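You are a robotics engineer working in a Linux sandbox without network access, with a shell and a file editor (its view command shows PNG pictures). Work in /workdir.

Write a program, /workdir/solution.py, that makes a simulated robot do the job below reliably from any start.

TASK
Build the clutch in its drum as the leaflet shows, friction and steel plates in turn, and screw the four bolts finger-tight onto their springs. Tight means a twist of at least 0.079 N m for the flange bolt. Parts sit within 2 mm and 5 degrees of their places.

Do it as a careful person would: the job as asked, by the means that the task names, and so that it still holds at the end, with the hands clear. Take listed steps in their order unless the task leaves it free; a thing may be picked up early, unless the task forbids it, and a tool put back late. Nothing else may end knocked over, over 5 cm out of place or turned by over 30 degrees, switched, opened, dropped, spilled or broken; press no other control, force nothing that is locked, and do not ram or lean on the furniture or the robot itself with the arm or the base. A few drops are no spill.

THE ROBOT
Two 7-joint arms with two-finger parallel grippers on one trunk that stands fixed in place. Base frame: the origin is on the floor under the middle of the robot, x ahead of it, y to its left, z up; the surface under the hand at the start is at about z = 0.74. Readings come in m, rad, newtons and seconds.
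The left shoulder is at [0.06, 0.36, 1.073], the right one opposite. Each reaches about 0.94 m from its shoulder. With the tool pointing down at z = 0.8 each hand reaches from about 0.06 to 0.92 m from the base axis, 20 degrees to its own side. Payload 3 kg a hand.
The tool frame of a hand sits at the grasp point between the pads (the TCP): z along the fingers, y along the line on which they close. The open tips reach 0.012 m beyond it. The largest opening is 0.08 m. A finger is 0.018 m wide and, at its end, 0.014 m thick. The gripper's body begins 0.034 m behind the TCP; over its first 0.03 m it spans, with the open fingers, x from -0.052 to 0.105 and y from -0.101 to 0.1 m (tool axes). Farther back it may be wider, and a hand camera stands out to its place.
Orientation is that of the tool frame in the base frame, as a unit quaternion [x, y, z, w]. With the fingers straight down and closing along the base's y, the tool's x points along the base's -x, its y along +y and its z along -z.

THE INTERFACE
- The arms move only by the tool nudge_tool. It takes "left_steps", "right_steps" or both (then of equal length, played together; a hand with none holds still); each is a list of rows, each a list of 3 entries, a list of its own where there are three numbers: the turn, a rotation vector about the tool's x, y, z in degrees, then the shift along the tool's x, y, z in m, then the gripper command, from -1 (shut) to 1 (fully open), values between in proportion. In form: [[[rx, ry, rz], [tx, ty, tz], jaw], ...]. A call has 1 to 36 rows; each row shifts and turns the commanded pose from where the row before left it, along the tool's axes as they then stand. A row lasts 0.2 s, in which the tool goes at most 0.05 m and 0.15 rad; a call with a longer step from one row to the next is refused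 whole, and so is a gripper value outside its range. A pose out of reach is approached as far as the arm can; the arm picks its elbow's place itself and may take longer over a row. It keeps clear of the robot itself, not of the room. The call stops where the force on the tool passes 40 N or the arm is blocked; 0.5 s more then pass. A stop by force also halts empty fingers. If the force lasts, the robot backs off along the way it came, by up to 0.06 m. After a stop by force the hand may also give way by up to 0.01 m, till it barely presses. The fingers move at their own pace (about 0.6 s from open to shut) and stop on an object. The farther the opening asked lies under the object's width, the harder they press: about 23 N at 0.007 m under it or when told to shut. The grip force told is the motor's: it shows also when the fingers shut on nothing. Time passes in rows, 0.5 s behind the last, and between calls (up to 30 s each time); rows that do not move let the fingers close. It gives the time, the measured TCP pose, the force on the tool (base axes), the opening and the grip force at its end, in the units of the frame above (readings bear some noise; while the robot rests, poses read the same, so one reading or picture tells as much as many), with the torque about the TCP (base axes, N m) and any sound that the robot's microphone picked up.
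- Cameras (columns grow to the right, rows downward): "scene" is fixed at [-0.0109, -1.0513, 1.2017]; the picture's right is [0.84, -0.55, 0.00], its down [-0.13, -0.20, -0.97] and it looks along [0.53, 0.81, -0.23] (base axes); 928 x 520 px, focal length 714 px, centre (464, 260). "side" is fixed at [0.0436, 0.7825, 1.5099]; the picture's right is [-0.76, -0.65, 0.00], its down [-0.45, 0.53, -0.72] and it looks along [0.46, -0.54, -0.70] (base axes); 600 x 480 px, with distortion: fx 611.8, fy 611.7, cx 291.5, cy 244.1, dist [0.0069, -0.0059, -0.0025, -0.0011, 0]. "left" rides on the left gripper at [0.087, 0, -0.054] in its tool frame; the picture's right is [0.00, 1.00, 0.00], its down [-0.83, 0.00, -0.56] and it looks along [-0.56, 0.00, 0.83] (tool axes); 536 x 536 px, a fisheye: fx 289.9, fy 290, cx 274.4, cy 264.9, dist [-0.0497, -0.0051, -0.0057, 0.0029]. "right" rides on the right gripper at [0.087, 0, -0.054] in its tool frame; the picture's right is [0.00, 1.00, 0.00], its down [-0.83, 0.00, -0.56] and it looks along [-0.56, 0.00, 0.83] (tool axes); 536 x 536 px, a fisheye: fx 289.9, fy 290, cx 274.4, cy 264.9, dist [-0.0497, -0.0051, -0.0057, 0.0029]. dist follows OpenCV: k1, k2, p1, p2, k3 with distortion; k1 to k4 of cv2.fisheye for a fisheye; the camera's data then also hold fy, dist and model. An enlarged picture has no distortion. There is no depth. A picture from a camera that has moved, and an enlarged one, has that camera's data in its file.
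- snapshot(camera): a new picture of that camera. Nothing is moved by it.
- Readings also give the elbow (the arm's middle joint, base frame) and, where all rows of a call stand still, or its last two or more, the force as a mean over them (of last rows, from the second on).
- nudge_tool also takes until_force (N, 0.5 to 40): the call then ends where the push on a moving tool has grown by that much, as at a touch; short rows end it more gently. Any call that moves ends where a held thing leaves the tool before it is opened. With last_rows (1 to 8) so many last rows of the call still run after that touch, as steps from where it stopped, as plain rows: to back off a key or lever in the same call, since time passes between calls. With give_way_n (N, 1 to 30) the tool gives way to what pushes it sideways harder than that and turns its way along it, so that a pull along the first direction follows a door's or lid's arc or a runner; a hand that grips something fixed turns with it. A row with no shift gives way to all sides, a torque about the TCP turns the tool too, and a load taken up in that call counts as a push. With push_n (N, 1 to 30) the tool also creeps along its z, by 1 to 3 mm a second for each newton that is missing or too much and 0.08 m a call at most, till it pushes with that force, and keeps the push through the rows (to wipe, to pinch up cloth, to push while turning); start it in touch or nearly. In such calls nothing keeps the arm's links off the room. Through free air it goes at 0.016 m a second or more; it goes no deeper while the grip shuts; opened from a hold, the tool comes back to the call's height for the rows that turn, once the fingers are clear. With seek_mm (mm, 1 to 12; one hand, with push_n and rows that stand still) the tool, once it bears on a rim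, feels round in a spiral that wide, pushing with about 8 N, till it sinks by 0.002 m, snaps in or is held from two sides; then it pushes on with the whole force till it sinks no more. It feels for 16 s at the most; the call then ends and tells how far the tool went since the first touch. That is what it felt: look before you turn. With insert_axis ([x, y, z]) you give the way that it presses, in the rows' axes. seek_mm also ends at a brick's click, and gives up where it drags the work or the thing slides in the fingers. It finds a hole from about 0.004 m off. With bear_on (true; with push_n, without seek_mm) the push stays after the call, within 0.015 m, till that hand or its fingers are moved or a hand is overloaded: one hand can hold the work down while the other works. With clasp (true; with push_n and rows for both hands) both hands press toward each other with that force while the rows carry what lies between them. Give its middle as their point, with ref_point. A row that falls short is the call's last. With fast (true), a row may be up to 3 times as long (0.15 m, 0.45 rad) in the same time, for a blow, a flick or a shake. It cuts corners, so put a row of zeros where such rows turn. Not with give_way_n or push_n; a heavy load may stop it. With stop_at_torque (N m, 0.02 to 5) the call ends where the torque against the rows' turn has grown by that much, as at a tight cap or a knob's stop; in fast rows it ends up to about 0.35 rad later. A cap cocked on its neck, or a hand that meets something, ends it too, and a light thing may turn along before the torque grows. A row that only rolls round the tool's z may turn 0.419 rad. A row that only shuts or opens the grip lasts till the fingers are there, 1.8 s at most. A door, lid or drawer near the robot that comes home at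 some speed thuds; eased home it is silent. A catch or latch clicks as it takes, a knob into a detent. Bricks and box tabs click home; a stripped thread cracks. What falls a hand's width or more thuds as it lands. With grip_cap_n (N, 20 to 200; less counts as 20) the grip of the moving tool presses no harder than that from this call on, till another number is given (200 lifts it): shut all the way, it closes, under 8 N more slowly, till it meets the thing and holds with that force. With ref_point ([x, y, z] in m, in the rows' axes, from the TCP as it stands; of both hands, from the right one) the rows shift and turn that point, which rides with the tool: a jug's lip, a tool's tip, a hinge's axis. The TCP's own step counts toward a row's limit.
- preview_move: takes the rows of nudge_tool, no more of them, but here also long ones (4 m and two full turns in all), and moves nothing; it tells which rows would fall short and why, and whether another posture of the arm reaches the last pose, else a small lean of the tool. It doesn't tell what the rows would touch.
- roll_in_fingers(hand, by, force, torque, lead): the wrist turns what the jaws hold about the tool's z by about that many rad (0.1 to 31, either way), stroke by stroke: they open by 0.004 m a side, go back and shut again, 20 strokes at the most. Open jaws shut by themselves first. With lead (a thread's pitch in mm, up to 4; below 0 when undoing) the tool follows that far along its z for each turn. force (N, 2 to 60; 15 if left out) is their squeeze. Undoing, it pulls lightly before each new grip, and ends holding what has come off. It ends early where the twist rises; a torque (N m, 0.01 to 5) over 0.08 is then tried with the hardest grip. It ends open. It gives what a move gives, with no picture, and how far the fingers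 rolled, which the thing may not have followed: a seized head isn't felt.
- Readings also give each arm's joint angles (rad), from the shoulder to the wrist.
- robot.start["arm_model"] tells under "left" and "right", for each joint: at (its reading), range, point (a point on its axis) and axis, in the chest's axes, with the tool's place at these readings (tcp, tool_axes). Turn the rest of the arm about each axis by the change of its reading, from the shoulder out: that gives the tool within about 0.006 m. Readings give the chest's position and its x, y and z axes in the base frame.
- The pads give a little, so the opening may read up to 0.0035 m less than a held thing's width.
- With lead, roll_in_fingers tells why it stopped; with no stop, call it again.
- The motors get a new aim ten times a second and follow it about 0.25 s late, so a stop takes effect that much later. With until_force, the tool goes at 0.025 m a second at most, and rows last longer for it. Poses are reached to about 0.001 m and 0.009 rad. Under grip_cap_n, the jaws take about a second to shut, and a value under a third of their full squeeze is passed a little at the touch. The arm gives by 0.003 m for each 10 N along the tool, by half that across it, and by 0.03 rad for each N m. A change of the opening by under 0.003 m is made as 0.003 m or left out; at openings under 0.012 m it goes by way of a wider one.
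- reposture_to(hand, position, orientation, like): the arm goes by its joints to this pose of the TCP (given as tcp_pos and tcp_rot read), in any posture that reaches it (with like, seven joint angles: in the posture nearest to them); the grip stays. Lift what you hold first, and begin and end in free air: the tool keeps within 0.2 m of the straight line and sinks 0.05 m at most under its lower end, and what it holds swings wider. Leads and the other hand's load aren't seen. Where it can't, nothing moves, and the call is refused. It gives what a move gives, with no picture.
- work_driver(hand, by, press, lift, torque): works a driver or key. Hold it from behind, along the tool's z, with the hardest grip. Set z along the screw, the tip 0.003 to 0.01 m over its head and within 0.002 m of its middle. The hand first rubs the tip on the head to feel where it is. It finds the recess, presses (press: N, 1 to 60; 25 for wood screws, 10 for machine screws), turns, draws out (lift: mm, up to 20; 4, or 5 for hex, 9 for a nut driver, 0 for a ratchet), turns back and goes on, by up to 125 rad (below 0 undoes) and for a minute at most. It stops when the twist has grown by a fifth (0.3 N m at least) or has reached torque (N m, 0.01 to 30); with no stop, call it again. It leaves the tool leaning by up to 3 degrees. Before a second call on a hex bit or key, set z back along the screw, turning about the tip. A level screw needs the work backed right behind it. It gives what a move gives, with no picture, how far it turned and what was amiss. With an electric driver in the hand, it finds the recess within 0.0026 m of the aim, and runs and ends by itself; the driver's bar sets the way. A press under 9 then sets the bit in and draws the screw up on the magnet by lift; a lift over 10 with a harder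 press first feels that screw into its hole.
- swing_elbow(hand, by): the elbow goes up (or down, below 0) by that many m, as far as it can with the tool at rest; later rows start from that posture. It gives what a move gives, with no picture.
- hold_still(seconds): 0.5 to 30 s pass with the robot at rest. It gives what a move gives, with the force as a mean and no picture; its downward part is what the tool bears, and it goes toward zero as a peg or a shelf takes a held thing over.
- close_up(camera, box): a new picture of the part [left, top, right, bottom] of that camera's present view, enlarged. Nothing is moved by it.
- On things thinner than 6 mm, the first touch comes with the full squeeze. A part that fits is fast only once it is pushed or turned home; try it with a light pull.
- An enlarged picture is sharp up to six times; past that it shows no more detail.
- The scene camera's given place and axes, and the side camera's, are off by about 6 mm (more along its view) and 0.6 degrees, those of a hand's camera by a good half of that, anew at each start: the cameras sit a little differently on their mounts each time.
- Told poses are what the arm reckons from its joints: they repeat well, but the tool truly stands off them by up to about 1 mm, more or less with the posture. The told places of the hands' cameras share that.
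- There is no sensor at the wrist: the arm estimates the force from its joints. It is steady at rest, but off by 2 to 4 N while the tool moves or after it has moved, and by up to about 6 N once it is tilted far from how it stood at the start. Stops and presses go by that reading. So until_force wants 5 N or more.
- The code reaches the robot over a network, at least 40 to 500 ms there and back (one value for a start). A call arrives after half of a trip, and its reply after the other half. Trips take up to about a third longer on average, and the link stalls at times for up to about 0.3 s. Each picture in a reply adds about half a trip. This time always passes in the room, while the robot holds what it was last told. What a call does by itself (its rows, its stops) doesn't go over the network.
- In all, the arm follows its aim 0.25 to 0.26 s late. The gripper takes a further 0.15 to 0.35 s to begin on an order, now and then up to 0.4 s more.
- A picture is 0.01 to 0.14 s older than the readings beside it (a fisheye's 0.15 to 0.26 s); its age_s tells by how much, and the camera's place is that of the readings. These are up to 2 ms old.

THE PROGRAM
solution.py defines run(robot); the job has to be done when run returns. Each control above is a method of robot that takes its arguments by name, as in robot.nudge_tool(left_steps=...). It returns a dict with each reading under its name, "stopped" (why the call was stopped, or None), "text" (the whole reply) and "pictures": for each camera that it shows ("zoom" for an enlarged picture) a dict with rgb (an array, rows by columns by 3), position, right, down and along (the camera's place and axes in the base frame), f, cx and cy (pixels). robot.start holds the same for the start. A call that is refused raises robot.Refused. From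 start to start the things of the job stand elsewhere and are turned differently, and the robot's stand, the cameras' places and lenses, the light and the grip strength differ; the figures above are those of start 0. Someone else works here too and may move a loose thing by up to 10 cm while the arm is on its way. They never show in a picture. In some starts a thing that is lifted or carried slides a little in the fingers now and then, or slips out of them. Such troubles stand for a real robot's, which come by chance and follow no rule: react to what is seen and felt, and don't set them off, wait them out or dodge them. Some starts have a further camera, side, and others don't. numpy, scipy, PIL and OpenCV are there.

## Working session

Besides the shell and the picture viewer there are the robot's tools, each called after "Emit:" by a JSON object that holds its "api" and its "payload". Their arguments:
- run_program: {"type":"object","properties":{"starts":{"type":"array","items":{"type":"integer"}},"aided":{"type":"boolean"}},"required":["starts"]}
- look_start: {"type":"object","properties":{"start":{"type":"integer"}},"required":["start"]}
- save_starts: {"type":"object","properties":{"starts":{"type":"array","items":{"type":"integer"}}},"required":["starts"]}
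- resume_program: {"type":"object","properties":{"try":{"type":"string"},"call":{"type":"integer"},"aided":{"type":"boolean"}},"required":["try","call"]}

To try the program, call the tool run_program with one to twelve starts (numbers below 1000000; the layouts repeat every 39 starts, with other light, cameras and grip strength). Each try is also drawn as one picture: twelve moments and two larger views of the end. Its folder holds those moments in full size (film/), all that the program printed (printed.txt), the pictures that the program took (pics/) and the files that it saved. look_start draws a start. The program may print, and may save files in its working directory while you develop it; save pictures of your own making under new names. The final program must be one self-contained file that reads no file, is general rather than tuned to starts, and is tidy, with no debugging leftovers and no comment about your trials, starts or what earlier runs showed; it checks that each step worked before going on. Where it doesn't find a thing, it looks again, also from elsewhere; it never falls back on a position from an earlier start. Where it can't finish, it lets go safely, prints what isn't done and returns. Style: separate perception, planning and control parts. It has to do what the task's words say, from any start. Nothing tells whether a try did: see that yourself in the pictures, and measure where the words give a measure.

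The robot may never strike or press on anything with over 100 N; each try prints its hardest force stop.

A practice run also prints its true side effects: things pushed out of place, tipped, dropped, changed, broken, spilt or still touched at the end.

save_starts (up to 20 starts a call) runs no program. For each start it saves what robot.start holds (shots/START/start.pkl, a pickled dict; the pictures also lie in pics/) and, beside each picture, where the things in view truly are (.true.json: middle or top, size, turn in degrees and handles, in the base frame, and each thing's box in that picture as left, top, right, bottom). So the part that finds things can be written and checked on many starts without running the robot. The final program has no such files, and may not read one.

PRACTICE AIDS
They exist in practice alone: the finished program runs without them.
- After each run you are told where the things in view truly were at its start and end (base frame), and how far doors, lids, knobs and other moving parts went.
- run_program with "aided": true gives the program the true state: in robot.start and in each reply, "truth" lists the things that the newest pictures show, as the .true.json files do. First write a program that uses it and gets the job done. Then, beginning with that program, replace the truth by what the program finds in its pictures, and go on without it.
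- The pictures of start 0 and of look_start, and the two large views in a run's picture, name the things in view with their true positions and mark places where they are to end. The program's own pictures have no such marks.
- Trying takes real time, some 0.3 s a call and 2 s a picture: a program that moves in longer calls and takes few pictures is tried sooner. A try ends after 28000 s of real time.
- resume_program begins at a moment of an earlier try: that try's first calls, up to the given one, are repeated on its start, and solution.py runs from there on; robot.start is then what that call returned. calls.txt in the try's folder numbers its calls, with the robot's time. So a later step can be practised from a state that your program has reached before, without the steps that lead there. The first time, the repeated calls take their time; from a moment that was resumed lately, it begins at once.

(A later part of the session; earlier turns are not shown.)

View /tmp/a.png

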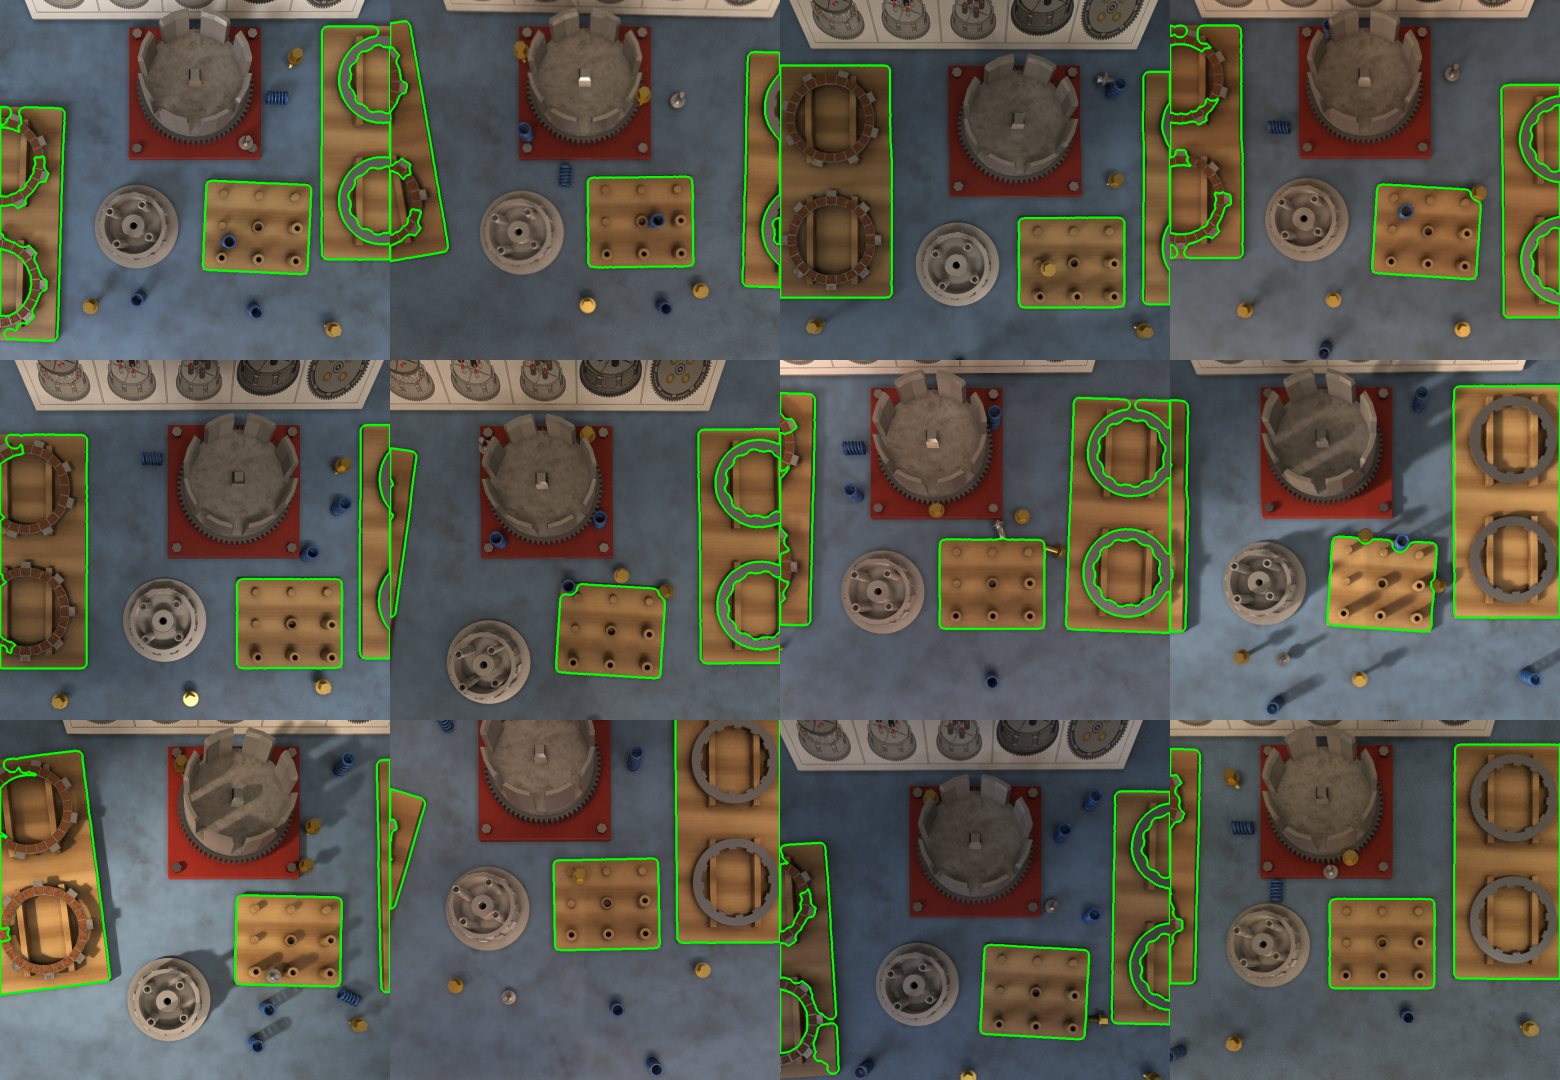

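```bash
cd /workdir; ls -la . src dev; wc -l src/*.py; cat build.sh
```

```text
.:
total 132
drwxr-xr-x  9 agent agent  4096 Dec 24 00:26 .
drwxr-xr-x 22 root  root   4096 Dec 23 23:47 ..
drwxr-xr-x  2 agent agent  4096 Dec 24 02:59 __pycache__
-rwxr-xr-x  1 agent agent   154 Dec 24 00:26 build.sh
drwxr-xr-x  2 agent agent  4096 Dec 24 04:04 dev
-rw-r--r--  1 agent agent   600 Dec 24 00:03 mont.py
drwxr-xr-x  2 agent agent  4096 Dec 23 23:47 pics
drwxr-xr-x 42 agent agent  4096 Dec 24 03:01 runs
drwxr-xr-x 47 agent agent  4096 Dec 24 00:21 shots
-rw-r--r--  1 agent agent 84934 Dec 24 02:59 solution.py
drwxr-xr-x  2 agent agent  4096 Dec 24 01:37 src
drwxr-xr-x  3 agent agent  4096 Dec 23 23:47 start0
-rw-r--r--  1 agent agent   632 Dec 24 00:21 summ.py

dev:
total 204
drwxr-xr-x 2 agent agent  4096 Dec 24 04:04 .
drwxr-xr-x 9 agent agent  4096 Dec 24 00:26 ..
-rw-r--r-- 1 agent agent   708 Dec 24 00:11 cal1.py
-rw-r--r-- 1 agent agent  3039 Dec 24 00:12 cal2.pkl
-rw-r--r-- 1 agent agent  3147 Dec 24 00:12 cal2.py
-rw-r--r-- 1 agent agent  1075 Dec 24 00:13 cal3.py
-rw-r--r-- 1 agent agent   388 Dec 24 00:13 cal4.py
-rw-r--r-- 1 agent agent  4916 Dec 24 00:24 cal5.pkl
-rw-r--r-- 1 agent agent  2364 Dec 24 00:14 cal5.py
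-rw-r--r-- 1 agent agent  5841 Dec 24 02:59 debug.py
-rw-r--r-- 1 agent agent  4037 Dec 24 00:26 e1.py
-rw-r--r-- 1 agent agent  1648 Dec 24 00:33 e2.py
-rw-r--r-- 1 agent agent  3515 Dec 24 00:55 e2lib.py
-rw-r--r-- 1 agent agent  2028 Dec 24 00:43 e3.py
-rw-r--r-- 1 agent agent  1605 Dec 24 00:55 e4.py
-rw-r--r-- 1 agent agent   612 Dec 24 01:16 e5.py
-rw-r--r-- 1 agent agent   628 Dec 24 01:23 e6.py
-rw-r--r-- 1 agent agent  1129 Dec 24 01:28 e7.py
-rw-r--r-- 1 agent agent   325 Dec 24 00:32 ed.py
-rw-r--r-- 1 agent agent   415 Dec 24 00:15 g1.py
-rw-r--r-- 1 agent agent  1801 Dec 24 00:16 g2.py
-rw-r--r-- 1 agent agent  1345 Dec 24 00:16 g3.py
-rw-r--r-- 1 agent agent  4047 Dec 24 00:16 g4.py
-rw-r--r-- 1 agent agent  1025 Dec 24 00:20 lay.py
-rwxr-xr-x 1 agent agent   362 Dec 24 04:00 lg.sh
-rw-r--r-- 1 agent agent   499 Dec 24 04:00 mem.py
-rw-r--r-- 1 agent agent   273 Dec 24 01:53 mkstate.py
-rw-r--r-- 1 agent agent    75 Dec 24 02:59 noscrew.py
-rw-r--r-- 1 agent agent  1985 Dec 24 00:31 pfit.py
-rw-r--r-- 1 agent agent   267 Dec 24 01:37 r1.py
-rw-r--r-- 1 agent agent   583 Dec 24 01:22 s1.py
-rw-r--r-- 1 agent agent  1924 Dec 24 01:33 s2.py
-rw-r--r-- 1 agent agent   701 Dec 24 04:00 show.py
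-rw-r--r-- 1 agent agent   956 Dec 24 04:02 simplan.py
-rw-r--r-- 1 agent agent 32527 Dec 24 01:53 st.py
-rw-r--r-- 1 agent agent  2740 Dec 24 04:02 tools.py
-rw-r--r-- 1 agent agent  4022 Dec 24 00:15 vis0.py
-rw-r--r-- 1 agent agent  2128 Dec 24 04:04 why.py
-rw-r--r-- 1 agent agent  1665 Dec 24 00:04 x1.py
-rw-r--r-- 1 agent agent  1335 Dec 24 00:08 x2.py
-rw-r--r-- 1 agent agent  1521 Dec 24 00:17 x3.py
-rw-r--r-- 1 agent agent  3078 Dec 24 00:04 xlib.py

src:
total 100
drwxr-xr-x 2 agent agent  4096 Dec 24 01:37 .
drwxr-xr-x 9 agent agent  4096 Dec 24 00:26 ..
-rw-r--r-- 1 agent agent  2884 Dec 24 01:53 a_geometry.py
-rw-r--r-- 1 agent agent 12802 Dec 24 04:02 b_shapes.py
-rw-r--r-- 1 agent agent 15388 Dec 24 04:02 c_vision.py
-rw-r--r-- 1 agent agent 11900 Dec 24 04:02 d_scene.py
-rw-r--r-- 1 agent agent 16157 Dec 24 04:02 e_planning.py
-rw-r--r-- 1 agent agent  5236 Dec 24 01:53 f_control.py
-rw-r--r-- 1 agent agent 18540 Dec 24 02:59 g_job.py
  111 src/a_geometry.py
  246 src/b_shapes.py
  284 src/c_vision.py
  228 src/d_scene.py
  284 src/e_planning.py
  115 src/f_control.py
  352 src/g_job.py
 1620 total
#!/bin/bash
# usage: build.sh [extra dev files]
cd /workdir; cat src/[a-y]_*.py "$@" > solution.py; python -m py_compile solution.py && wc -l solution.py
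```

```bash
cd /workdir; cat src/a_geometry.py src/b_shapes.py
```

```text
"""Builds a multi-plate clutch in its drum and screws down its four spring bolts.

Parts of this file: geometry, shapes, perception, planning, control and the job itself.
Lengths are in mm and angles in degrees, except in calls to the robot. A pose is a 4 x 4 matrix.
"""
import collections
import contextlib
import copy
import functools
import itertools

import cv2
import numpy as np
from scipy.spatial import ConvexHull
from scipy.spatial.transform import Rotation

# ======================================================================================
# Geometry
# ======================================================================================

X, Y, Z = np.eye(3)
inverse = np.linalg.inv
length = np.linalg.norm


def unit(vectors):
    return vectors / (length(vectors, axis=-1, keepdims=True) + 1e-12)


def shift(vector):
    pose = np.eye(4)
    pose[:3, 3] = vector
    return pose


def turn(rotation_vector):
    pose = np.eye(4)
    pose[:3, :3] = cv2.Rodrigues(np.radians(np.asarray(rotation_vector, float)))[0]
    return pose


def rotation_of(pose):
    return Rotation.from_matrix(pose[:3, :3]).as_rotvec(degrees=True)


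def place(pose):
    return pose[:3, 3]


def axis(pose):
    return pose[:3, 2]


def carry(pose, points):
    return np.asarray(points, float) @ pose[:3, :3].T + pose[:3, 3]


def bearing(vector):
    return np.degrees(np.arctan2(vector[1], vector[0]))


def heading(pose):
    """The turn about z that is left of a pose when its lean is taken out."""
    return np.degrees(np.arctan2(pose[1, 0] - pose[0, 1], pose[0, 0] + pose[1, 1]))


def angle_between(a, b):
    return np.degrees(np.arctan2(length(np.cross(a, b)), np.dot(a, b)))


def lean(pose):
    return angle_between(axis(pose), Z)


def swing(a, b):
    """The shortest turn that takes direction a to direction b."""
    return turn(unit(np.cross(a, b)) * angle_between(a, b))


def wrap(angle, period=360.0):
    return (angle + period / 2) % period - period / 2


def polar(radius, angle, height=0.0):
    radius, angle, height = np.broadcast_arrays(radius, np.radians(angle), height)
    return np.stack([radius * np.cos(angle), radius * np.sin(angle), height], axis=-1)


def span(first, last, step):
    """Numbers from first to last that lie at most `step` apart."""
    return np.linspace(first, last, int(np.ceil(abs(last - first) / step)) + 1)


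def spread(reach, step):
    return np.arange(-(reach // step), reach // step + 1) * step


def grid(step, *reaches):
    return np.stack(np.meshgrid(*[spread(reach, step) for reach in reaches]), axis=-1).reshape(-1, len(reaches))


def raised(pose, height):
    return shift(height * Z) @ pose


def spun(pose, period, step):
    """The pose turned about its own axis in steps, all through one period."""
    return [pose @ turn(angle * Z) for angle in np.arange(0, max(period, step), step)]


DOWN = turn(180 * Y)


# ======================================================================================
# Shapes: what the parts and the hand look like.
# Edges are rows of a point and its tangent; tubes are (x, y, inner r, outer r, foot, top).
# ======================================================================================

def line(a, b, count):
    a, b = np.asarray(a, float), np.asarray(b, float)
    along = ((np.arange(count) + 0.5) / count * 0.9 + 0.05)[:, None]
    return np.c_[a + (b - a) * along, np.tile(unit(b - a), (count, 1))]


def polyline(corners, count):
    return np.vstack([line(a, b, count) for a, b in zip(corners, corners[1:])])


def arc(radius, height, count, first=0.0, last=360.0, centre=(0, 0, 0)):
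    angles = first + (last - first) * (np.arange(count) + 0.5) / count
    return np.c_[polar(radius, angles, height) + centre, polar(1.0, angles + 90)]


def around(count, *edges, first=0.0):
    pairs = np.vstack(edges).reshape(-1, 3)
    return np.vstack([carry(turn((first + 360 * k / count) * Z), pairs) for k in range(count)]).reshape(-1, 6)


def mirrored(*edges):
    edges = np.vstack(edges)
    return np.vstack([edges, edges * [1, -1, 1, 1, -1, 1]])


def flanks(barrel, eye):
    """The two lines in which an upright cylinder shows against its background."""
    x, y, radius, foot, top = barrel
    to_eye = eye[:2] - (x, y)
    half = np.degrees(np.arccos(min(1.0, radius / (length(to_eye) + 1e-9))))
    rims = polar(radius, bearing(to_eye) + np.array([-half, half])) + (x, y, 0)
    return np.vstack([line(rim + foot * Z, rim + top * Z, int(np.clip(top - foot, 2, 10))) for rim in rims])


def hidden_by_tubes(tubes, points, eye, skin=0.3):
    sight = eye - points
    rise = np.where(abs(sight[:, 2]) < 1e-6, 1e-6, sight[:, 2])
    hidden = np.zeros(len(points), bool)
    for x, y, inner, outer, foot, top in tubes:
        enter, leave = np.sort(np.clip([(foot + skin - points[:, 2]) / rise, (top - skin - points[:, 2]) / rise], 0, 1), 0)
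        start, way = points[:, :2] - (x, y), sight[:, :2]
        nearest = np.clip(-(start * way).sum(1) / ((way * way).sum(1) + 1e-9), enter, leave)
        near, first, last = (length(start + way * t[:, None], axis=1) for t in (nearest, enter, leave))
        hidden |= (leave > enter) & (near < outer - skin) & (np.maximum(first, last) > inner + skin)
    return hidden


def hidden_by_boxes(boxes, points, eye):
    sight = eye - points + 1e-9
    hidden = np.zeros(len(points), bool)
    for low, high in boxes:
        a, b = (low - points) / sight, (high - points) / sight
        hidden |= np.minimum(a, b).max(1).clip(0, None) < np.maximum(a, b).min(1).clip(None, 1)
    return hidden


def tube_skin(x, y, inner, outer, foot, top, step=0.9):
    hoops = [(radius, height) for radius in span(inner, outer, step) for height in (foot, top)]
    hoops += [(outer, height) for height in span(foot, top, step)]
    return np.vstack([polar(radius, span(0, 360, 57 * step / (radius + 0.1)), height)
                      for radius, height in hoops]) + (x, y, 0)


def box_skin(low, high, step=0.9):
    sides = [span(a, b, step) for a, b in zip(low, high)]
    faces = [np.meshgrid(*[side[[0, -1]] if side is flat else side for side in sides]) for flat in sides]
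    return np.vstack([np.stack(face, axis=-1).reshape(-1, 3) for face in faces])


class Shape:
    """A rigid thing, with z as its axis and z = 0 at its foot. It looks alike every `period` degrees.

    Its tubes hide what lies behind them, its barrels show as two flanks, and its skin is what a hand can hit.
    """

    def __init__(self, name, period, edges, tubes=(), barrels=(), bumps=(), resting_leans=()):
        self.name, self.period, self.resting_leans = name, period, resting_leans
        self.tubes, self.barrels = tubes, barrels
        self.fixed_edges = np.vstack(edges)
        self.skin = np.vstack([tube_skin(*tube) for tube in tubes] + list(bumps))
        self.hull = self.skin[ConvexHull(self.skin).vertices]
        self.radius, self.height = length(self.hull[:, :2], axis=1).max(), self.hull[:, 2].max()
        self.small = self.radius < 20

    def edges(self, eye):
        """The edges that can be seen from the eye, which is given in the part's own frame."""
        edges = np.vstack([self.fixed_edges] + [flanks(barrel, eye) for barrel in self.barrels])
        return edges[~hidden_by_tubes(self.tubes, edges[:, :3], eye)]


class Coil(Shape):
    """A spring. It is known by the outline of its blue patch, as its turns give too many like edges."""

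    def __init__(self, name, radius, wire, height):
        rims = [arc(radius, level, 40) for level in (1.4 * wire, height - 1.4 * wire)]
        super().__init__(name, 0, rims, [(0, 0, radius - wire, radius + wire, 0, height)],
                         [(0, 0, radius + 0.85 * wire, 2 * wire, height - 2 * wire)], resting_leans=(90,))
        self.wire = wire

    def edges(self, eye):
        points, tangents = self.fixed_edges[:, :3], self.fixed_edges[:, 3:]
        sight, outward = eye - points, unit(points * (1, 1, 0))
        endward = np.sign(points[:, 2:] - self.height / 2) * Z
        across = unit(np.cross(tangents, sight))
        across *= np.sign((across * (outward + endward)).sum(1, keepdims=True))
        on_outline = ((sight * outward).sum(1) > 0) != ((sight * endward).sum(1) > 0)
        return np.vstack([np.c_[points + self.wire * across, tangents][on_outline], flanks(self.barrels[0], eye)])


class Helix(Shape):
    """The wire of a spring, as it shows from close by. It has risen to the heights after so many turns."""

    def __init__(self, name, radius, wire, turns, heights):
        angles = span(0, 360 * turns[-1], 13)
        core = polar(radius, angles, np.interp(angles / 360, turns, heights))
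        super().__init__(name, 360, [np.c_[core, unit(np.gradient(core, axis=0))]], bumps=[core])
        self.wire = wire

    def edges(self, eye):
        core, tangents = self.fixed_edges[:, :3], self.fixed_edges[:, 3:]
        across = self.wire * unit(np.cross(tangents, eye - core))
        edges = np.vstack([np.c_[core + side * across, tangents] for side in (1, -1)])
        apart = length(core - eye, axis=1) ** 2 - (unit(edges[:, :3] - eye) @ (core - eye).T) ** 2
        return edges[apart.min(1) > (0.95 * self.wire) ** 2]


POSTS = polar(27.0, 45 + 90 * np.arange(4))
BASE_HALF, BASE_TOP, DRUM_FLOOR, DRUM_TOP = 84.0, 8.0, 34.0, 65.3

DRUM = Shape("drum", 90, [
    around(8, mirrored(
        polyline([polar(63.07, 22.5, DRUM_TOP), (62.3, 8.76, DRUM_TOP), (57.84, 8.76, DRUM_TOP),
                  polar(58.47, 22.5, DRUM_TOP)], 4),
        line((62.6, 6.76, DRUM_FLOOR), (62.6, 6.76, 61.5), 6),
        line((56.02, 6.76, DRUM_FLOOR), (56.02, 6.76, 61.5), 6),
        line((56.02, 6.76, 61.5), polar(56.4, 22.5, 61.5), 3))),
    around(4, line((7.0, -7.0, 46.4), (7.0, 7.0, 46.4), 4), line((5.05, -5.05, 49.4), (5.05, 5.05, 49.4), 4),
           line((BASE_HALF, -BASE_HALF, BASE_TOP), (BASE_HALF, BASE_HALF, BASE_TOP), 20))],
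    [(0, 0, 57, 61, 8, 64), (0, 0, 0, 70, 8, 24), (0, 0, 0, 61, 8, 33), (0, 0, 0, 7, 8, 47)],
    bumps=[tube_skin(0, 0, 57, 63, 8, DRUM_TOP), tube_skin(0, 0, 69, 72, 8, 24),
           box_skin((-BASE_HALF, -BASE_HALF, 0), (BASE_HALF, BASE_HALF, BASE_TOP))]
    + [tube_skin(x, y, 0, 6.2, 8, 12.8) for x in (-72.8, 72.8) for y in (-72.8, 72.8)])

HUB = Shape("hub", 90, [
    arc(53.8, 4.4, 60), arc(34.83, 26.3, 48), arc(13.06, 24.0, 20), arc(4.25, 24.0, 12),
    around(12, arc(39.9, 26.3, 2, -6, 6)),
    around(12, line((42.7, -5, 23), (42.7, 5, 23), 2), line((42.7, -5, 4.4), (42.7, 5, 4.4), 2),
           line((40.74, -2.6, 26.3), (40.74, 2.6, 26.3), 1),
           mirrored(line((42.7, 5, 4.4), (42.7, 5, 23), 3), line((42.7, 5, 23), (40.74, 2.6, 26.3), 1)), first=15),
    around(4, arc(3.69, 47.1, 12, centre=POSTS[0]), arc(2.87, 46.3, 12, centre=POSTS[0]))],
    [(0, 0, 0, 53.8, 0, 4.4), (0, 0, 34.83, 39.9, 0, 26.3), (0, 0, 4, 13.76, 0, 24)]
    + [(x, y, 4, 5.2, 0, 47.1) for x, y, _ in POSTS],
    [(0, 0, 13.76, 4, 24)] + [(x, y, 5.2, 20, 47) for x, y, _ in POSTS])

FRICTION = Shape("friction plate", 45, [
    around(24, arc(44.54, 3, 2, -5.5, 5.5), arc(54.2, 3, 2, -5.5, 5.5),
           mirrored(line(polar(44.54, 6.63, 3), polar(54.2, 6.63, 3), 2))),
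    around(8, line((61.7, -6.06, 2.8), (61.7, 6.06, 2.8), 7), mirrored(line((55, 6.06, 2.8), (61.7, 6.06, 2.8), 5)))],
    [(0, 0, 44.3, 54.3, 0, 3)],
    bumps=[carry(way, box_skin((54, -6, 0), (61.7, 6, 3))) for way in spun(np.eye(4), 360, 45)])

STEEL = Shape("steel plate", 30, [
    arc(54, 2, 84),
    around(12, arc(43.63, 2, 4, 9, 21), line((40.75, -4.66, 2), (40.75, 4.66, 2), 4),
           mirrored(line((40.75, 4.66, 2), (43.35, 4.66, 2), 2)))],
    [(0, 0, 43.6, 54, 0, 2)])

COVER = Shape("pressure plate", 90, [
    arc(54, 9.5, 60), arc(54, 0, 60), around(4, arc(5.54, 9.5, 16, centre=POSTS[0])),
    arc(10.65, 22.4, 24), arc(4.49, 22.4, 16)],
    [(0, 0, 0, 54, 0, 9.5), (0, 0, 0, 11.43, 0, 22.4)], [(0, 0, 11.43, 9.5, 22.4)])

PIN = Shape("lifter pin", 0, [arc(8.98, 9.1, 40), arc(8.98, 7, 20), arc(3, 25.9, 20), arc(3.35, 0, 10)],
            [(0, 0, 0, 3.97, 0, 24), (0, 0, 0, 9, 7, 9.1), (0, 0, 0, 3, 0, 26)],
            [(0, 0, 3.97, 9.1, 24), (0, 0, 3.97, 1, 7)], resting_leans=(52, 108))

BOLT = Shape("bolt", 60, [
    arc(9.48, 19.85, 36), arc(9.4, 18.1, 36), arc(2.9, 0.8, 10),
    around(6, line((6, -3.46, 27.85), (6, 3.46, 27.85), 5), line((6, 3.46, 20), (6, 3.46, 27.8), 3))],
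    [(0, 0, 0, 2.95, 0, 20), (0, 0, 0, 9.5, 18.1, 19.85), (0, 0, 0, 6.2, 18.1, 27.85)], [(0, 0, 2.95, 1, 18)],
    resting_leans=(70, 112))

SPRING = Coil("spring", 7.22, 1.0, 26.0)
SPRING_WIRE = Helix("spring wire", 7.1, 1.1, (0, 0.85, 6.15, 7), (1.1, 1.55, 24.45, 24.9))

ORDER = [HUB] + 3 * [FRICTION, STEEL] + [FRICTION, PIN, COVER] + 4 * [SPRING] + 4 * [BOLT]

RIM = Shape("rim of a large part", 0, [arc(54, 0, 60)], bumps=[tube_skin(0, 0, 53, 54, -1, 0)])

BOARD_TOP, RAIL_TOP = 8.0, 16.0
RAILS = Shape("rails", 180, [around(2, mirrored(
    line((0, 24, 0), (56, 24, 0), 14), line((0, 32, 0), (56, 32, 0), 14), line((56, 24, 0), (56, 32, 0), 3)))],
    bumps=[box_skin((-56, y - 4, -8), (56, y + 4, 0)) for y in (-28, 28)])

PEGS = ([(x, y, 3.0, 6.7, BOARD_TOP, 28.0) for x, y in ((-40, -45), (-40, 0), (-40, 45), (0, -45))]
        + [(x, y, 0.0, 4.7, BOARD_TOP, 15.3) for x, y in ((40, -45), (40, 0), (40, 45), (0, 45))]
        + [(0, 0, 4.4, 6.9, BOARD_TOP, 17.0)])
PEGBOARD = Shape("pegboard", 360, [
    around(2, polyline([(57.5, -67.5, BOARD_TOP), (57.5, 67.5, BOARD_TOP), (-57.5, 67.5, BOARD_TOP)], 16)),
    *[arc(radius, top, 8, centre=(x, y, 0)) for x, y, *radii, _, top in PEGS for radius in radii if radius]],
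    PEGS, bumps=[box_skin((-57.5, -67.5, 0), (57.5, 67.5, BOARD_TOP))])

LEAFLET = Shape("leaflet", 360, [mirrored(polyline([(0, 110, 3), (0, 210, 3), (20, 210, 37.6)], 25))],
                bumps=[carry(shift(3 * Z) @ turn(30 * Y), box_skin((0, -210, 0), (3, 210, 300))),
                       box_skin((150, -210, 263), (260, 210, 264))])

FINGER_LINES = np.array([
    [8.78, -14.22, 9.23, 8.86, -14.24, -5.36], [8.83, -9.32, 10.0, 8.9, -9.3, -5.1],
    [8.81, -14.9, -4.63, 10.29, -24.35, -21.08], [10.37, -25.09, -21.32, 10.37, -25.12, -29.98],
    [9.15, -7.9, -5.82, -7.31, -7.91, -5.76], [9.01, -7.42, -5.12, 10.22, -16.73, -21.16],
    [10.39, -11.46, -23.15, 10.33, -11.4, -30.48], [7.52, -11.95, 10.98, 6.71, -3.02, 11.28],
    [-9.05, -6.48, -5.22, -8.85, -1.49, -5.19], [8.97, -6.01, -5.44, 8.92, -1.01, -5.39],
    [10.83, -14.08, -22.78, 9.58, -11.59, -22.49]])
TIP = 12.2
CAMERA_MOUNT = shift((86.7, 0, -53.8)) @ turn(-34.215 * Y) @ turn(90 * Z)


HAND_SKIN = np.vstack([box_skin(low, high, step) for low, high, step in [
    ((-25, -104, -60), (25, 104, -32), 5.5), ((-35, -107, -112), (35, 104, -60), 9), ((-55, -16, -88), (-26, 16, -44), 5.5),
    ((-48, -104, -160), (48, 92, -108), 12), ((-55, -55, -270), (55, 55, -160), 20)]]
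    + [carry(CAMERA_MOUNT, box_skin((-16, -16, -34), (16, 16, 0), 5.5))])


def finger_edges(gap):
    return mirrored(*[line(ends[:3] - gap / 2 * Y, ends[3:] - gap / 2 * Y, 8) for ends in FINGER_LINES])


def hand_boxes(gap):
    """The fingers and the palm as boxes (low corner, high corner) in the tool frame."""
    half = gap / 2
    finger = [((-9, half, -5), (9, half + 14.3, TIP)), ((-10, half + 2, -13), (10, half + 20, -5)),
              ((-10.6, half + 6, -34), (10.6, half + 25.2, -13))]
    boxes = [np.sort(np.array(box) * (1, side, 1), axis=0) for box in finger for side in (1, -1)]
    return boxes + [np.array([(-32, -101, -100), (32, 101, -34)], float)]


@functools.cache
def finger_skin(gap):
    return np.vstack([box_skin(*box, 2.5 if box[1, 2] > 0 else 4.0) for box in hand_boxes(gap)[:-1]])
```

```bash
cd /workdir; cat src/e_planning.py
```

```text
# ======================================================================================
# Planning: where the parts belong, how they can be gripped, and where the hands can go
# ======================================================================================

# Heights over the drum's foot: where a part is lined up, where it is let go, and how far short of that it may stop.
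Fitting = collections.namedtuple("Fitting", "hover release short")
FITTINGS = {HUB: Fitting(72, 33.1, 2), FRICTION: Fitting(87, 68, 2), STEEL: Fitting(87, 68, 2),
            PIN: Fitting(64, 50.6, 3), COVER: Fitting(86, 54.2, 3), SPRING: Fitting(87, 63.8, 6), BOLT: Fitting(95, 77.2, 1.5)}
STACK_FOOT, PLATE_PITCH, BOLT_HOME = 37.3, {FRICTION: 2.9, STEEL: 1.7}, 71.3

Grasp = collections.namedtuple("Grasp", "cost tool width")
Transfer = collections.namedtuple("Transfer", "cost side thing grasp start goal to_seat", defaults=6 * [None])


def home_height(shape, built):
    """How high over the drum's foot the next part of that shape sits in the end."""
    if shape in PLATE_PITCH:
        return STACK_FOOT + sum(PLATE_PITCH.get(thing.shape, 0) for thing in built)
    return BOLT_HOME if shape is BOLT else FITTINGS[shape].release


def seats(shape, built):
    """Where the fingers may put the next part of that shape, in the drum's frame. Bolts go in crosswise."""
    if shape not in (SPRING, BOLT):
        return [shift(FITTINGS[shape].release * Z)]
    taken = [place(thing.seat) * (1, 1, 0) for thing in built if thing.shape is shape]
    free = [post for post in POSTS if all(length(post - other) > 5 for other in taken)]
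    return [shift(post + FITTINGS[shape].release * Z) for post in ([-taken[0]] if shape is BOLT and len(taken) == 1 else free)]


def pinch(lowest, pitch, aside=0.0, reach=0.0, roll=0.0):
    """A tool pose in a part's frame: the pads come down to `lowest`, and their middle is `aside` off the grip line."""
    middle = lowest + 8 * np.cos(np.radians(pitch)) + 9 * abs(np.sin(np.radians(pitch)))
    return shift((aside, reach, middle)) @ DOWN @ turn((roll, pitch, 0)) @ shift((8 - TIP) * Z)


def stem_grasps(width, foot, top, needed, depths):
    """Grips on a round or six-sided stretch of a small part, of which the pads should cover the needed length."""
    heights, found = span(foot, top, 0.25), []
    for lowest, pitch, aside in itertools.product(depths, spread(91, 7), spread(8, 2)):
        tool = pinch(lowest, pitch, aside)
        x, _, z = carry(inverse(tool), heights[:, None] * Z).T
        covered = np.clip(np.min([9 - abs(x), TIP - z, z + 5], axis=0) / 3, 0, 1).mean() * (top - foot) / needed
        if covered > 0.45:
            cost = abs(pitch) / 12 + abs(aside) / 5 + abs(lowest - depths[0]) / 4 + 8 * max(0, 1 - covered)
            found.append(Grasp(cost, tool, width))
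    return found


def flange_grasps(width, height):
    return [Grasp(10 - depth / 2, shift(height * Z) @ DOWN @ turn(pitch * Y) @ shift((depth - TIP) * Z), width)
            for pitch in spread(150, 10) for depth in (4, 5.5, 7)]


@functools.cache
def grasps(shape):
    """The ways to grip a shape, the surest first. Each holds for every turn in which the shape looks alike."""
    if shape in PLATE_PITCH:
        reach, width = (52.5, 17.5) if shape is FRICTION else (47.4, 13.2)
        found = [Grasp(cost + abs(roll) / 2 + abs(pitch) / 3, pinch(lowest, pitch, 0, reach, roll) @ way, width)
                 for lowest, cost in ((-2.5, 0), (-1, 3), (0.6, 12)) for roll in (0, -6, 6) for pitch in (0, -10, 10)
                 for way in spun(np.eye(4), 360, 180) if lowest < -2 or not (pitch or roll)]
    elif shape is HUB:
        found = [Grasp(abs(pitch) / 6, turn(45 * Z) @ pinch(29.8, pitch), 64.4) for pitch in spread(21, 7)]
    elif shape is COVER:
        found = [Grasp(abs(pitch) / 10, pinch(14.8, pitch), 22.9) for pitch in spread(42, 7)]
    elif shape is PIN:
        found = stem_grasps(7.9, 9.1, 24, 8, (13, 10, 17)) + flange_grasps(18, 8)
    elif shape is BOLT:
        found = stem_grasps(12, 19.85, 27.85, 5.5, (20.5, 22.5)) + flange_grasps(19, 19)
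    else:
        found = stem_grasps(16.4, 0, 26, 9, (15, 19, 11, 7, 3))
    return sorted(found, key=lambda grasp: grasp.cost)


def alike_poses(shape, pose, step):
    """All poses in which the shape offers the same hold to the fingers."""
    if shape.small and lean(pose) > 10:
        pose = pose @ turn(bearing(pose[2, :2]) * Z)
    ends = [pose]
    if shape in (SPRING, FRICTION, STEEL):
        ends = [end for end in (pose, pose @ shift(shape.height * Z) @ DOWN) if lean(end) < 125]
    return [way for end in ends for way in spun(end, 360, step if shape.small else shape.period)]


def way_in(part, tool):
    """The direction in which the open fingers can leave a part, or come to it."""
    way = Z + 0.5 * axis(part)
    return unit(way - tool[:3, 1] * (way @ tool[:3, 1]))


def free_spots(relief, radius):
    """A few open places on the table that both hands reach."""
    spots = grid(20, 100, 180, 0) + (480, 0, relief.level + 1)
    room = sum(relief.depth(spots[:, None] + tube_skin(0, 0, 0, radius + more, 0, 0, 8)) < 0 for more in (15, 40, 70, 110))
    merit, found = np.where(room > 0, room - length(spots[:, :2] - (480, 0), axis=1) / 300, 0), []
    while merit.max() > 0 and len(found) < 3:
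        found.append(spots[merit.argmax()] - Z)
        merit[length(spots - found[-1], axis=1) < 70] = 0
    return found


def rests(thing, scene, relief, slant):
    """Poses in which a thing can be set down at that slant, to be gripped anew. Plates go on empty rails."""
    shape = thing.shape
    if shape in PLATE_PITCH:
        empty = [rails.pose for rails in scene.rails if relief.depth(carry(raised(rails.pose, 2), shape.skin[::5]), 2) < 0]
        return [end for pose in sorted(empty, key=lambda pose: length(place(pose)[:2] * (1, 2)))[:1]
                if length(place(pose) - thing.middle) > 10 for end in alike_poses(shape, pose, 0)]
    attitude = turn(slant * Y)
    attitude = raised(attitude, -carry(attitude, shape.hull)[:, 2].min())
    return [way @ rolled for spot in free_spots(relief, shape.radius) for way in spun(shift(spot), 360, 30)
            for rolled in spun(attitude, 360 * bool(slant), 180)]


def hand_pose(point, yaw, pitch=0.0):
    return shift(point) @ turn(yaw * Z) @ DOWN @ turn(pitch * Y)


class Reach:
    """What one arm can reach, and its straight ways between poses."""

    STRETCH, WRIST_BACK, WRIST_ASIDE, ROLL = 719.4, 206.8, 88.0, 160.0
    BALL = unit(box_skin((-1, -1, -1), (1, 1, 1), 0.4))

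    def __init__(self, start, side):
        self.shoulder = 1000 * np.add(start["chest position"], start["arm_model"][side]["point"][0])
        self.side, self.outward = side, 1 if side == "left" else -1

    def may_reach(self, point):
        return length(point - self.shoulder) < self.STRETCH + self.WRIST_BACK + 60

    def middle_yaw(self, point):
        """The yaw of the hand at which the last joint stands in the middle of its range."""
        return bearing(point - self.shoulder) - 45 * self.outward

    def yaw(self, tool):
        middle = self.middle_yaw(place(tool))
        return middle + wrap(heading(tool @ DOWN) - middle)

    def wrist(self, tool):
        """The point where forearm and wrist meet, and the way to it from the tool's axis."""
        centre = place(tool) - self.WRIST_BACK * axis(tool)
        inward = unit(self.shoulder - centre - axis(tool) * ((self.shoulder - centre) @ axis(tool)))
        return centre + self.WRIST_ASIDE * inward, inward

    def skin(self, tool, opening):
        """Points on the fingers, the hand and the wrist."""
        joint, inward = self.wrist(tool)
        across = 75 * np.cross(inward, axis(tool))
        return np.vstack([carry(tool, finger_skin(round(opening))), carry(tool, HAND_SKIN),
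                          joint + 70 * self.BALL, joint + across + 50 * self.BALL, joint - across + 50 * self.BALL])

    def strain(self, tool):
        """Near 0 where the arm is at ease, more towards its limits, and infinite beyond them."""
        tilt = np.degrees(np.arccos(np.clip(-tool[2, 2], -1, 1)))
        spare = self.STRETCH - length(self.wrist(tool)[0] - self.shoulder)
        roll = abs(self.yaw(tool) - self.middle_yaw(place(tool))) + tilt / 3
        if spare < 3 or roll > self.ROLL or tilt > 64:
            return np.inf
        return 25 / spare + max(0, roll - 120) / 30 + (tilt / 40) ** 2

    def upright(self, point, yaw):
        """The hand with the middle of its pads at the point, leaning no more than it must to reach there."""
        outward = unit((point - self.shoulder) * (1, 1, 0))
        poses = [shift(point) @ turn(tilt * np.cross(outward, Z)) @ hand_pose((TIP - 4) * Z, yaw) for tilt in range(12)]
        return next((pose for pose in poses if length(self.wrist(pose)[0] - self.shoulder) < self.STRETCH - 6), poses[-1])

    def glide(self, start, goal, pace=1.0):
        """Poses for the rows of a straight move that starts and ends softly."""
        ends = [np.r_[place(tool), rotation_of(swing(-Z, axis(tool))), self.yaw(tool)] for tool in (start, goal)]
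        change = ends[1] - ends[0]
        count = int(max(length(change[:3]) / 30, (length(change[3:6]) + abs(change[6])) / 5.2) / pace) + 1
        shares = (1 - np.cos(np.pi * np.arange(1, count + 1) / count)) / 2
        return [shift(at[:3]) @ turn(at[3:6]) @ turn(at[6] * Z) @ DOWN for at in ends[0] + shares[:, None] * change]


class Planner:
    """Chooses poses and ways for one arm among the things on the table."""

    CROWDING = {8: 0, 5: 0.3, 3: 1, 2: 2, 1: 4, 0: 8, -1: np.inf}

    def __init__(self, reach, relief, tried=()):
        self.reach, self.relief, self.tried = reach, relief, tried

    def cost(self, tool, opening):
        if tool[2, 2] > 0 or self.relief.depth(carry(tool, finger_skin(round(opening))), 0) > 0:
            return np.inf
        strain = self.reach.strain(tool)
        return strain if np.isinf(strain) else strain + self.CROWDING[self.relief.clearance(self.reach.skin(tool, opening))]

    def opening(self, tool, width):
        """How far to open the fingers round something of that width."""
        return min((width + more for more in (14, 10, 6)), key=lambda opening: self.cost(tool, opening) - opening / 10)

    def pick_cost(self, thing, start, grasp):
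        tool, opening = start @ grasp.tool, grasp.width + 6
        cost = self.cost(tool, opening) if abs(tool[2, 1]) < 0.36 else np.inf
        if np.isinf(cost):
            return cost
        if lean(start) > 5:
            cost = max(cost, *(self.cost(shift(way * way_in(start, tool)) @ tool, opening) for way in (8, 16, 25)))
        off_flats = abs(wrap(bearing(thing.pose[:3, :3].T @ tool[:3, 1]), 60)) if thing.shape is BOLT else 0
        repeats = sum(length(place(tool) - place(other)) < 6 and length(tool[:3, :3] - other[:3, :3]) < 0.5 for other in self.tried)
        return cost + 6 * abs(tool[2, 1]) + 4 * repeats + off_flats / 12 + abs(self.reach.yaw(tool)) / 300

    def put_cost(self, end, grasp):
        tool = end @ grasp.tool
        cost = self.cost(tool, grasp.width + 6)
        return cost if np.isinf(cost) else cost + abs(self.reach.yaw(tool)) / 120

    def transfer(self, thing, ends, extra, best):
        """The best way to take a thing to one of the ends in one grip, if with the extra cost it beats the best so far."""
        starts = alike_poses(thing.shape, thing.pose, 10)
        ends = [end for end in ends if self.reach.may_reach(place(end)) and self.reach.may_reach(thing.middle)]
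        for grasp in grasps(thing.shape):
            if not ends or extra + grasp.cost + 1 >= best.cost:
                break
            picks = [extra + grasp.cost + self.pick_cost(thing, start, grasp) for start in starts]
            if min(picks) < best.cost:
                puts = [self.put_cost(end, grasp) for end in ends]
                if min(picks) + min(puts) < best.cost:
                    best = Transfer(min(picks) + min(puts), self.reach.side, thing, grasp, starts[np.argmin(picks)], ends[np.argmin(puts)])
        return best

    def viewpoints(self, points, distance, yaw, asides):
        """The cost of looking at the points, and the hand poses side by side that show them best."""
        def cost(tool):
            sight = unit(place(tool @ CAMERA_MOUNT) - points)
            hidden = self.relief.depth(points[:, None] + sight[:, None] * np.arange(12, 110, 2)[:, None], 1) > 0
            poor_sight = 12 * hidden.mean() + 15 * max(0, sight[:, 2].mean() - 0.92)
            return self.cost(raised(tool, -15), 80) + self.reach.strain(tool) + poor_sight + abs(self.reach.yaw(tool) - yaw) / 150

        back = shift(-place(CAMERA_MOUNT) - distance * axis(turn(-17 * Y)))
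        rows = [[hand_pose(points.mean(0), yaw + more, pitch) @ back @ shift(aside * Y) for aside in asides]
                for more in range(-180, 180, 30) for pitch in (0, 15, -15, -30)]
        return min(((np.mean([cost(tool) for tool in row]), row) for row in rows), key=lambda option: option[0])

    def route(self, start, goal, opening, load):
        """Corners of a way up, over and down to the goal that keeps the hand and its load above everything."""
        def at(tool, height):
            return raised(tool, max(0, height - tool[2, 3]))

        options = []
        for inward in (0, 90, 180):
            corners = [start] + [shift(-inward * X) @ end for end in (start, goal) if inward] + [goal]
            tools = [start] + [tool for a, b in zip(corners, corners[1:]) for tool in self.reach.glide(a, b, 0.4)]
            height = 18 + max(tool[2, 3] + self.relief.depth(np.vstack([self.reach.skin(tool, opening), carry(tool, load)]))
                              for tool in tools)
            overreach = sum(np.isinf(self.reach.strain(at(tool, height))) for tool in tools)
            options.append((height + inward / 2 + 50 * overreach, [at(corner, height) for corner in corners] + [goal]))
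        return min(options, key=lambda option: option[0])[1]


def plan_transfer(things, scene, reaches, tried, to_seat=True):
    """The best next move of any of the things: into its seat, or else to a place where it can be gripped better."""
    best = Transfer(np.inf)
    for thing in things:
        shape, relief = thing.shape, scene.relief(thing)
        in_drum = [end for seat in seats(shape, scene.built) for end in alike_poses(shape, scene.drum.pose @ seat, 15)]
        aims = [(0, in_drum * to_seat), (7, rests(thing, scene, relief, 0))]
        aims += [(slant / 3, rests(thing, scene, relief, slant)) for slant in shape.resting_leans if slant < lean(thing.pose) + 30]
        for (detour, ends), reach in itertools.product(aims, reaches):
            found = Planner(reach, relief, tried).transfer(thing, ends, detour + 2 * (reach.side == "right"), best)
            best = best if found is best else found._replace(to_seat=not detour)
    return best if best.thing else None


def plan_next(things, scene, reaches, tried):
    """The next move towards fitting one of the things. If none can be gripped, a neighbour is to be moved away."""
    def urgency(thing):
        """What lies on the drum goes first, then lying springs, since a leaning hand needs the room between the posts."""
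        on_drum = length((thing.middle - scene.drum.middle)[:2]) < 50 + thing.shape.radius
        return 2 * on_drum + (thing.shape is SPRING and lean(thing.pose) > 45)

    things = sorted(things, key=lambda thing: (-urgency(thing), lean(thing.pose) > 10, length(thing.middle - reaches[0].shoulder)))
    plans = (plan_transfer(list(group), scene, reaches, tried) for _, group in itertools.groupby(things, urgency))
    distances = {other: min(length(other.middle - thing.middle) - thing.shape.radius for thing in things) - other.shape.radius
                 for other in scene.loose if other not in things}
    clearings = (plan_transfer([other], scene, reaches, tried, to_seat=False)
                 for other in sorted(distances, key=distances.get) if distances[other] < 60)
    return next(filter(None, itertools.chain(plans, clearings)), None)
```

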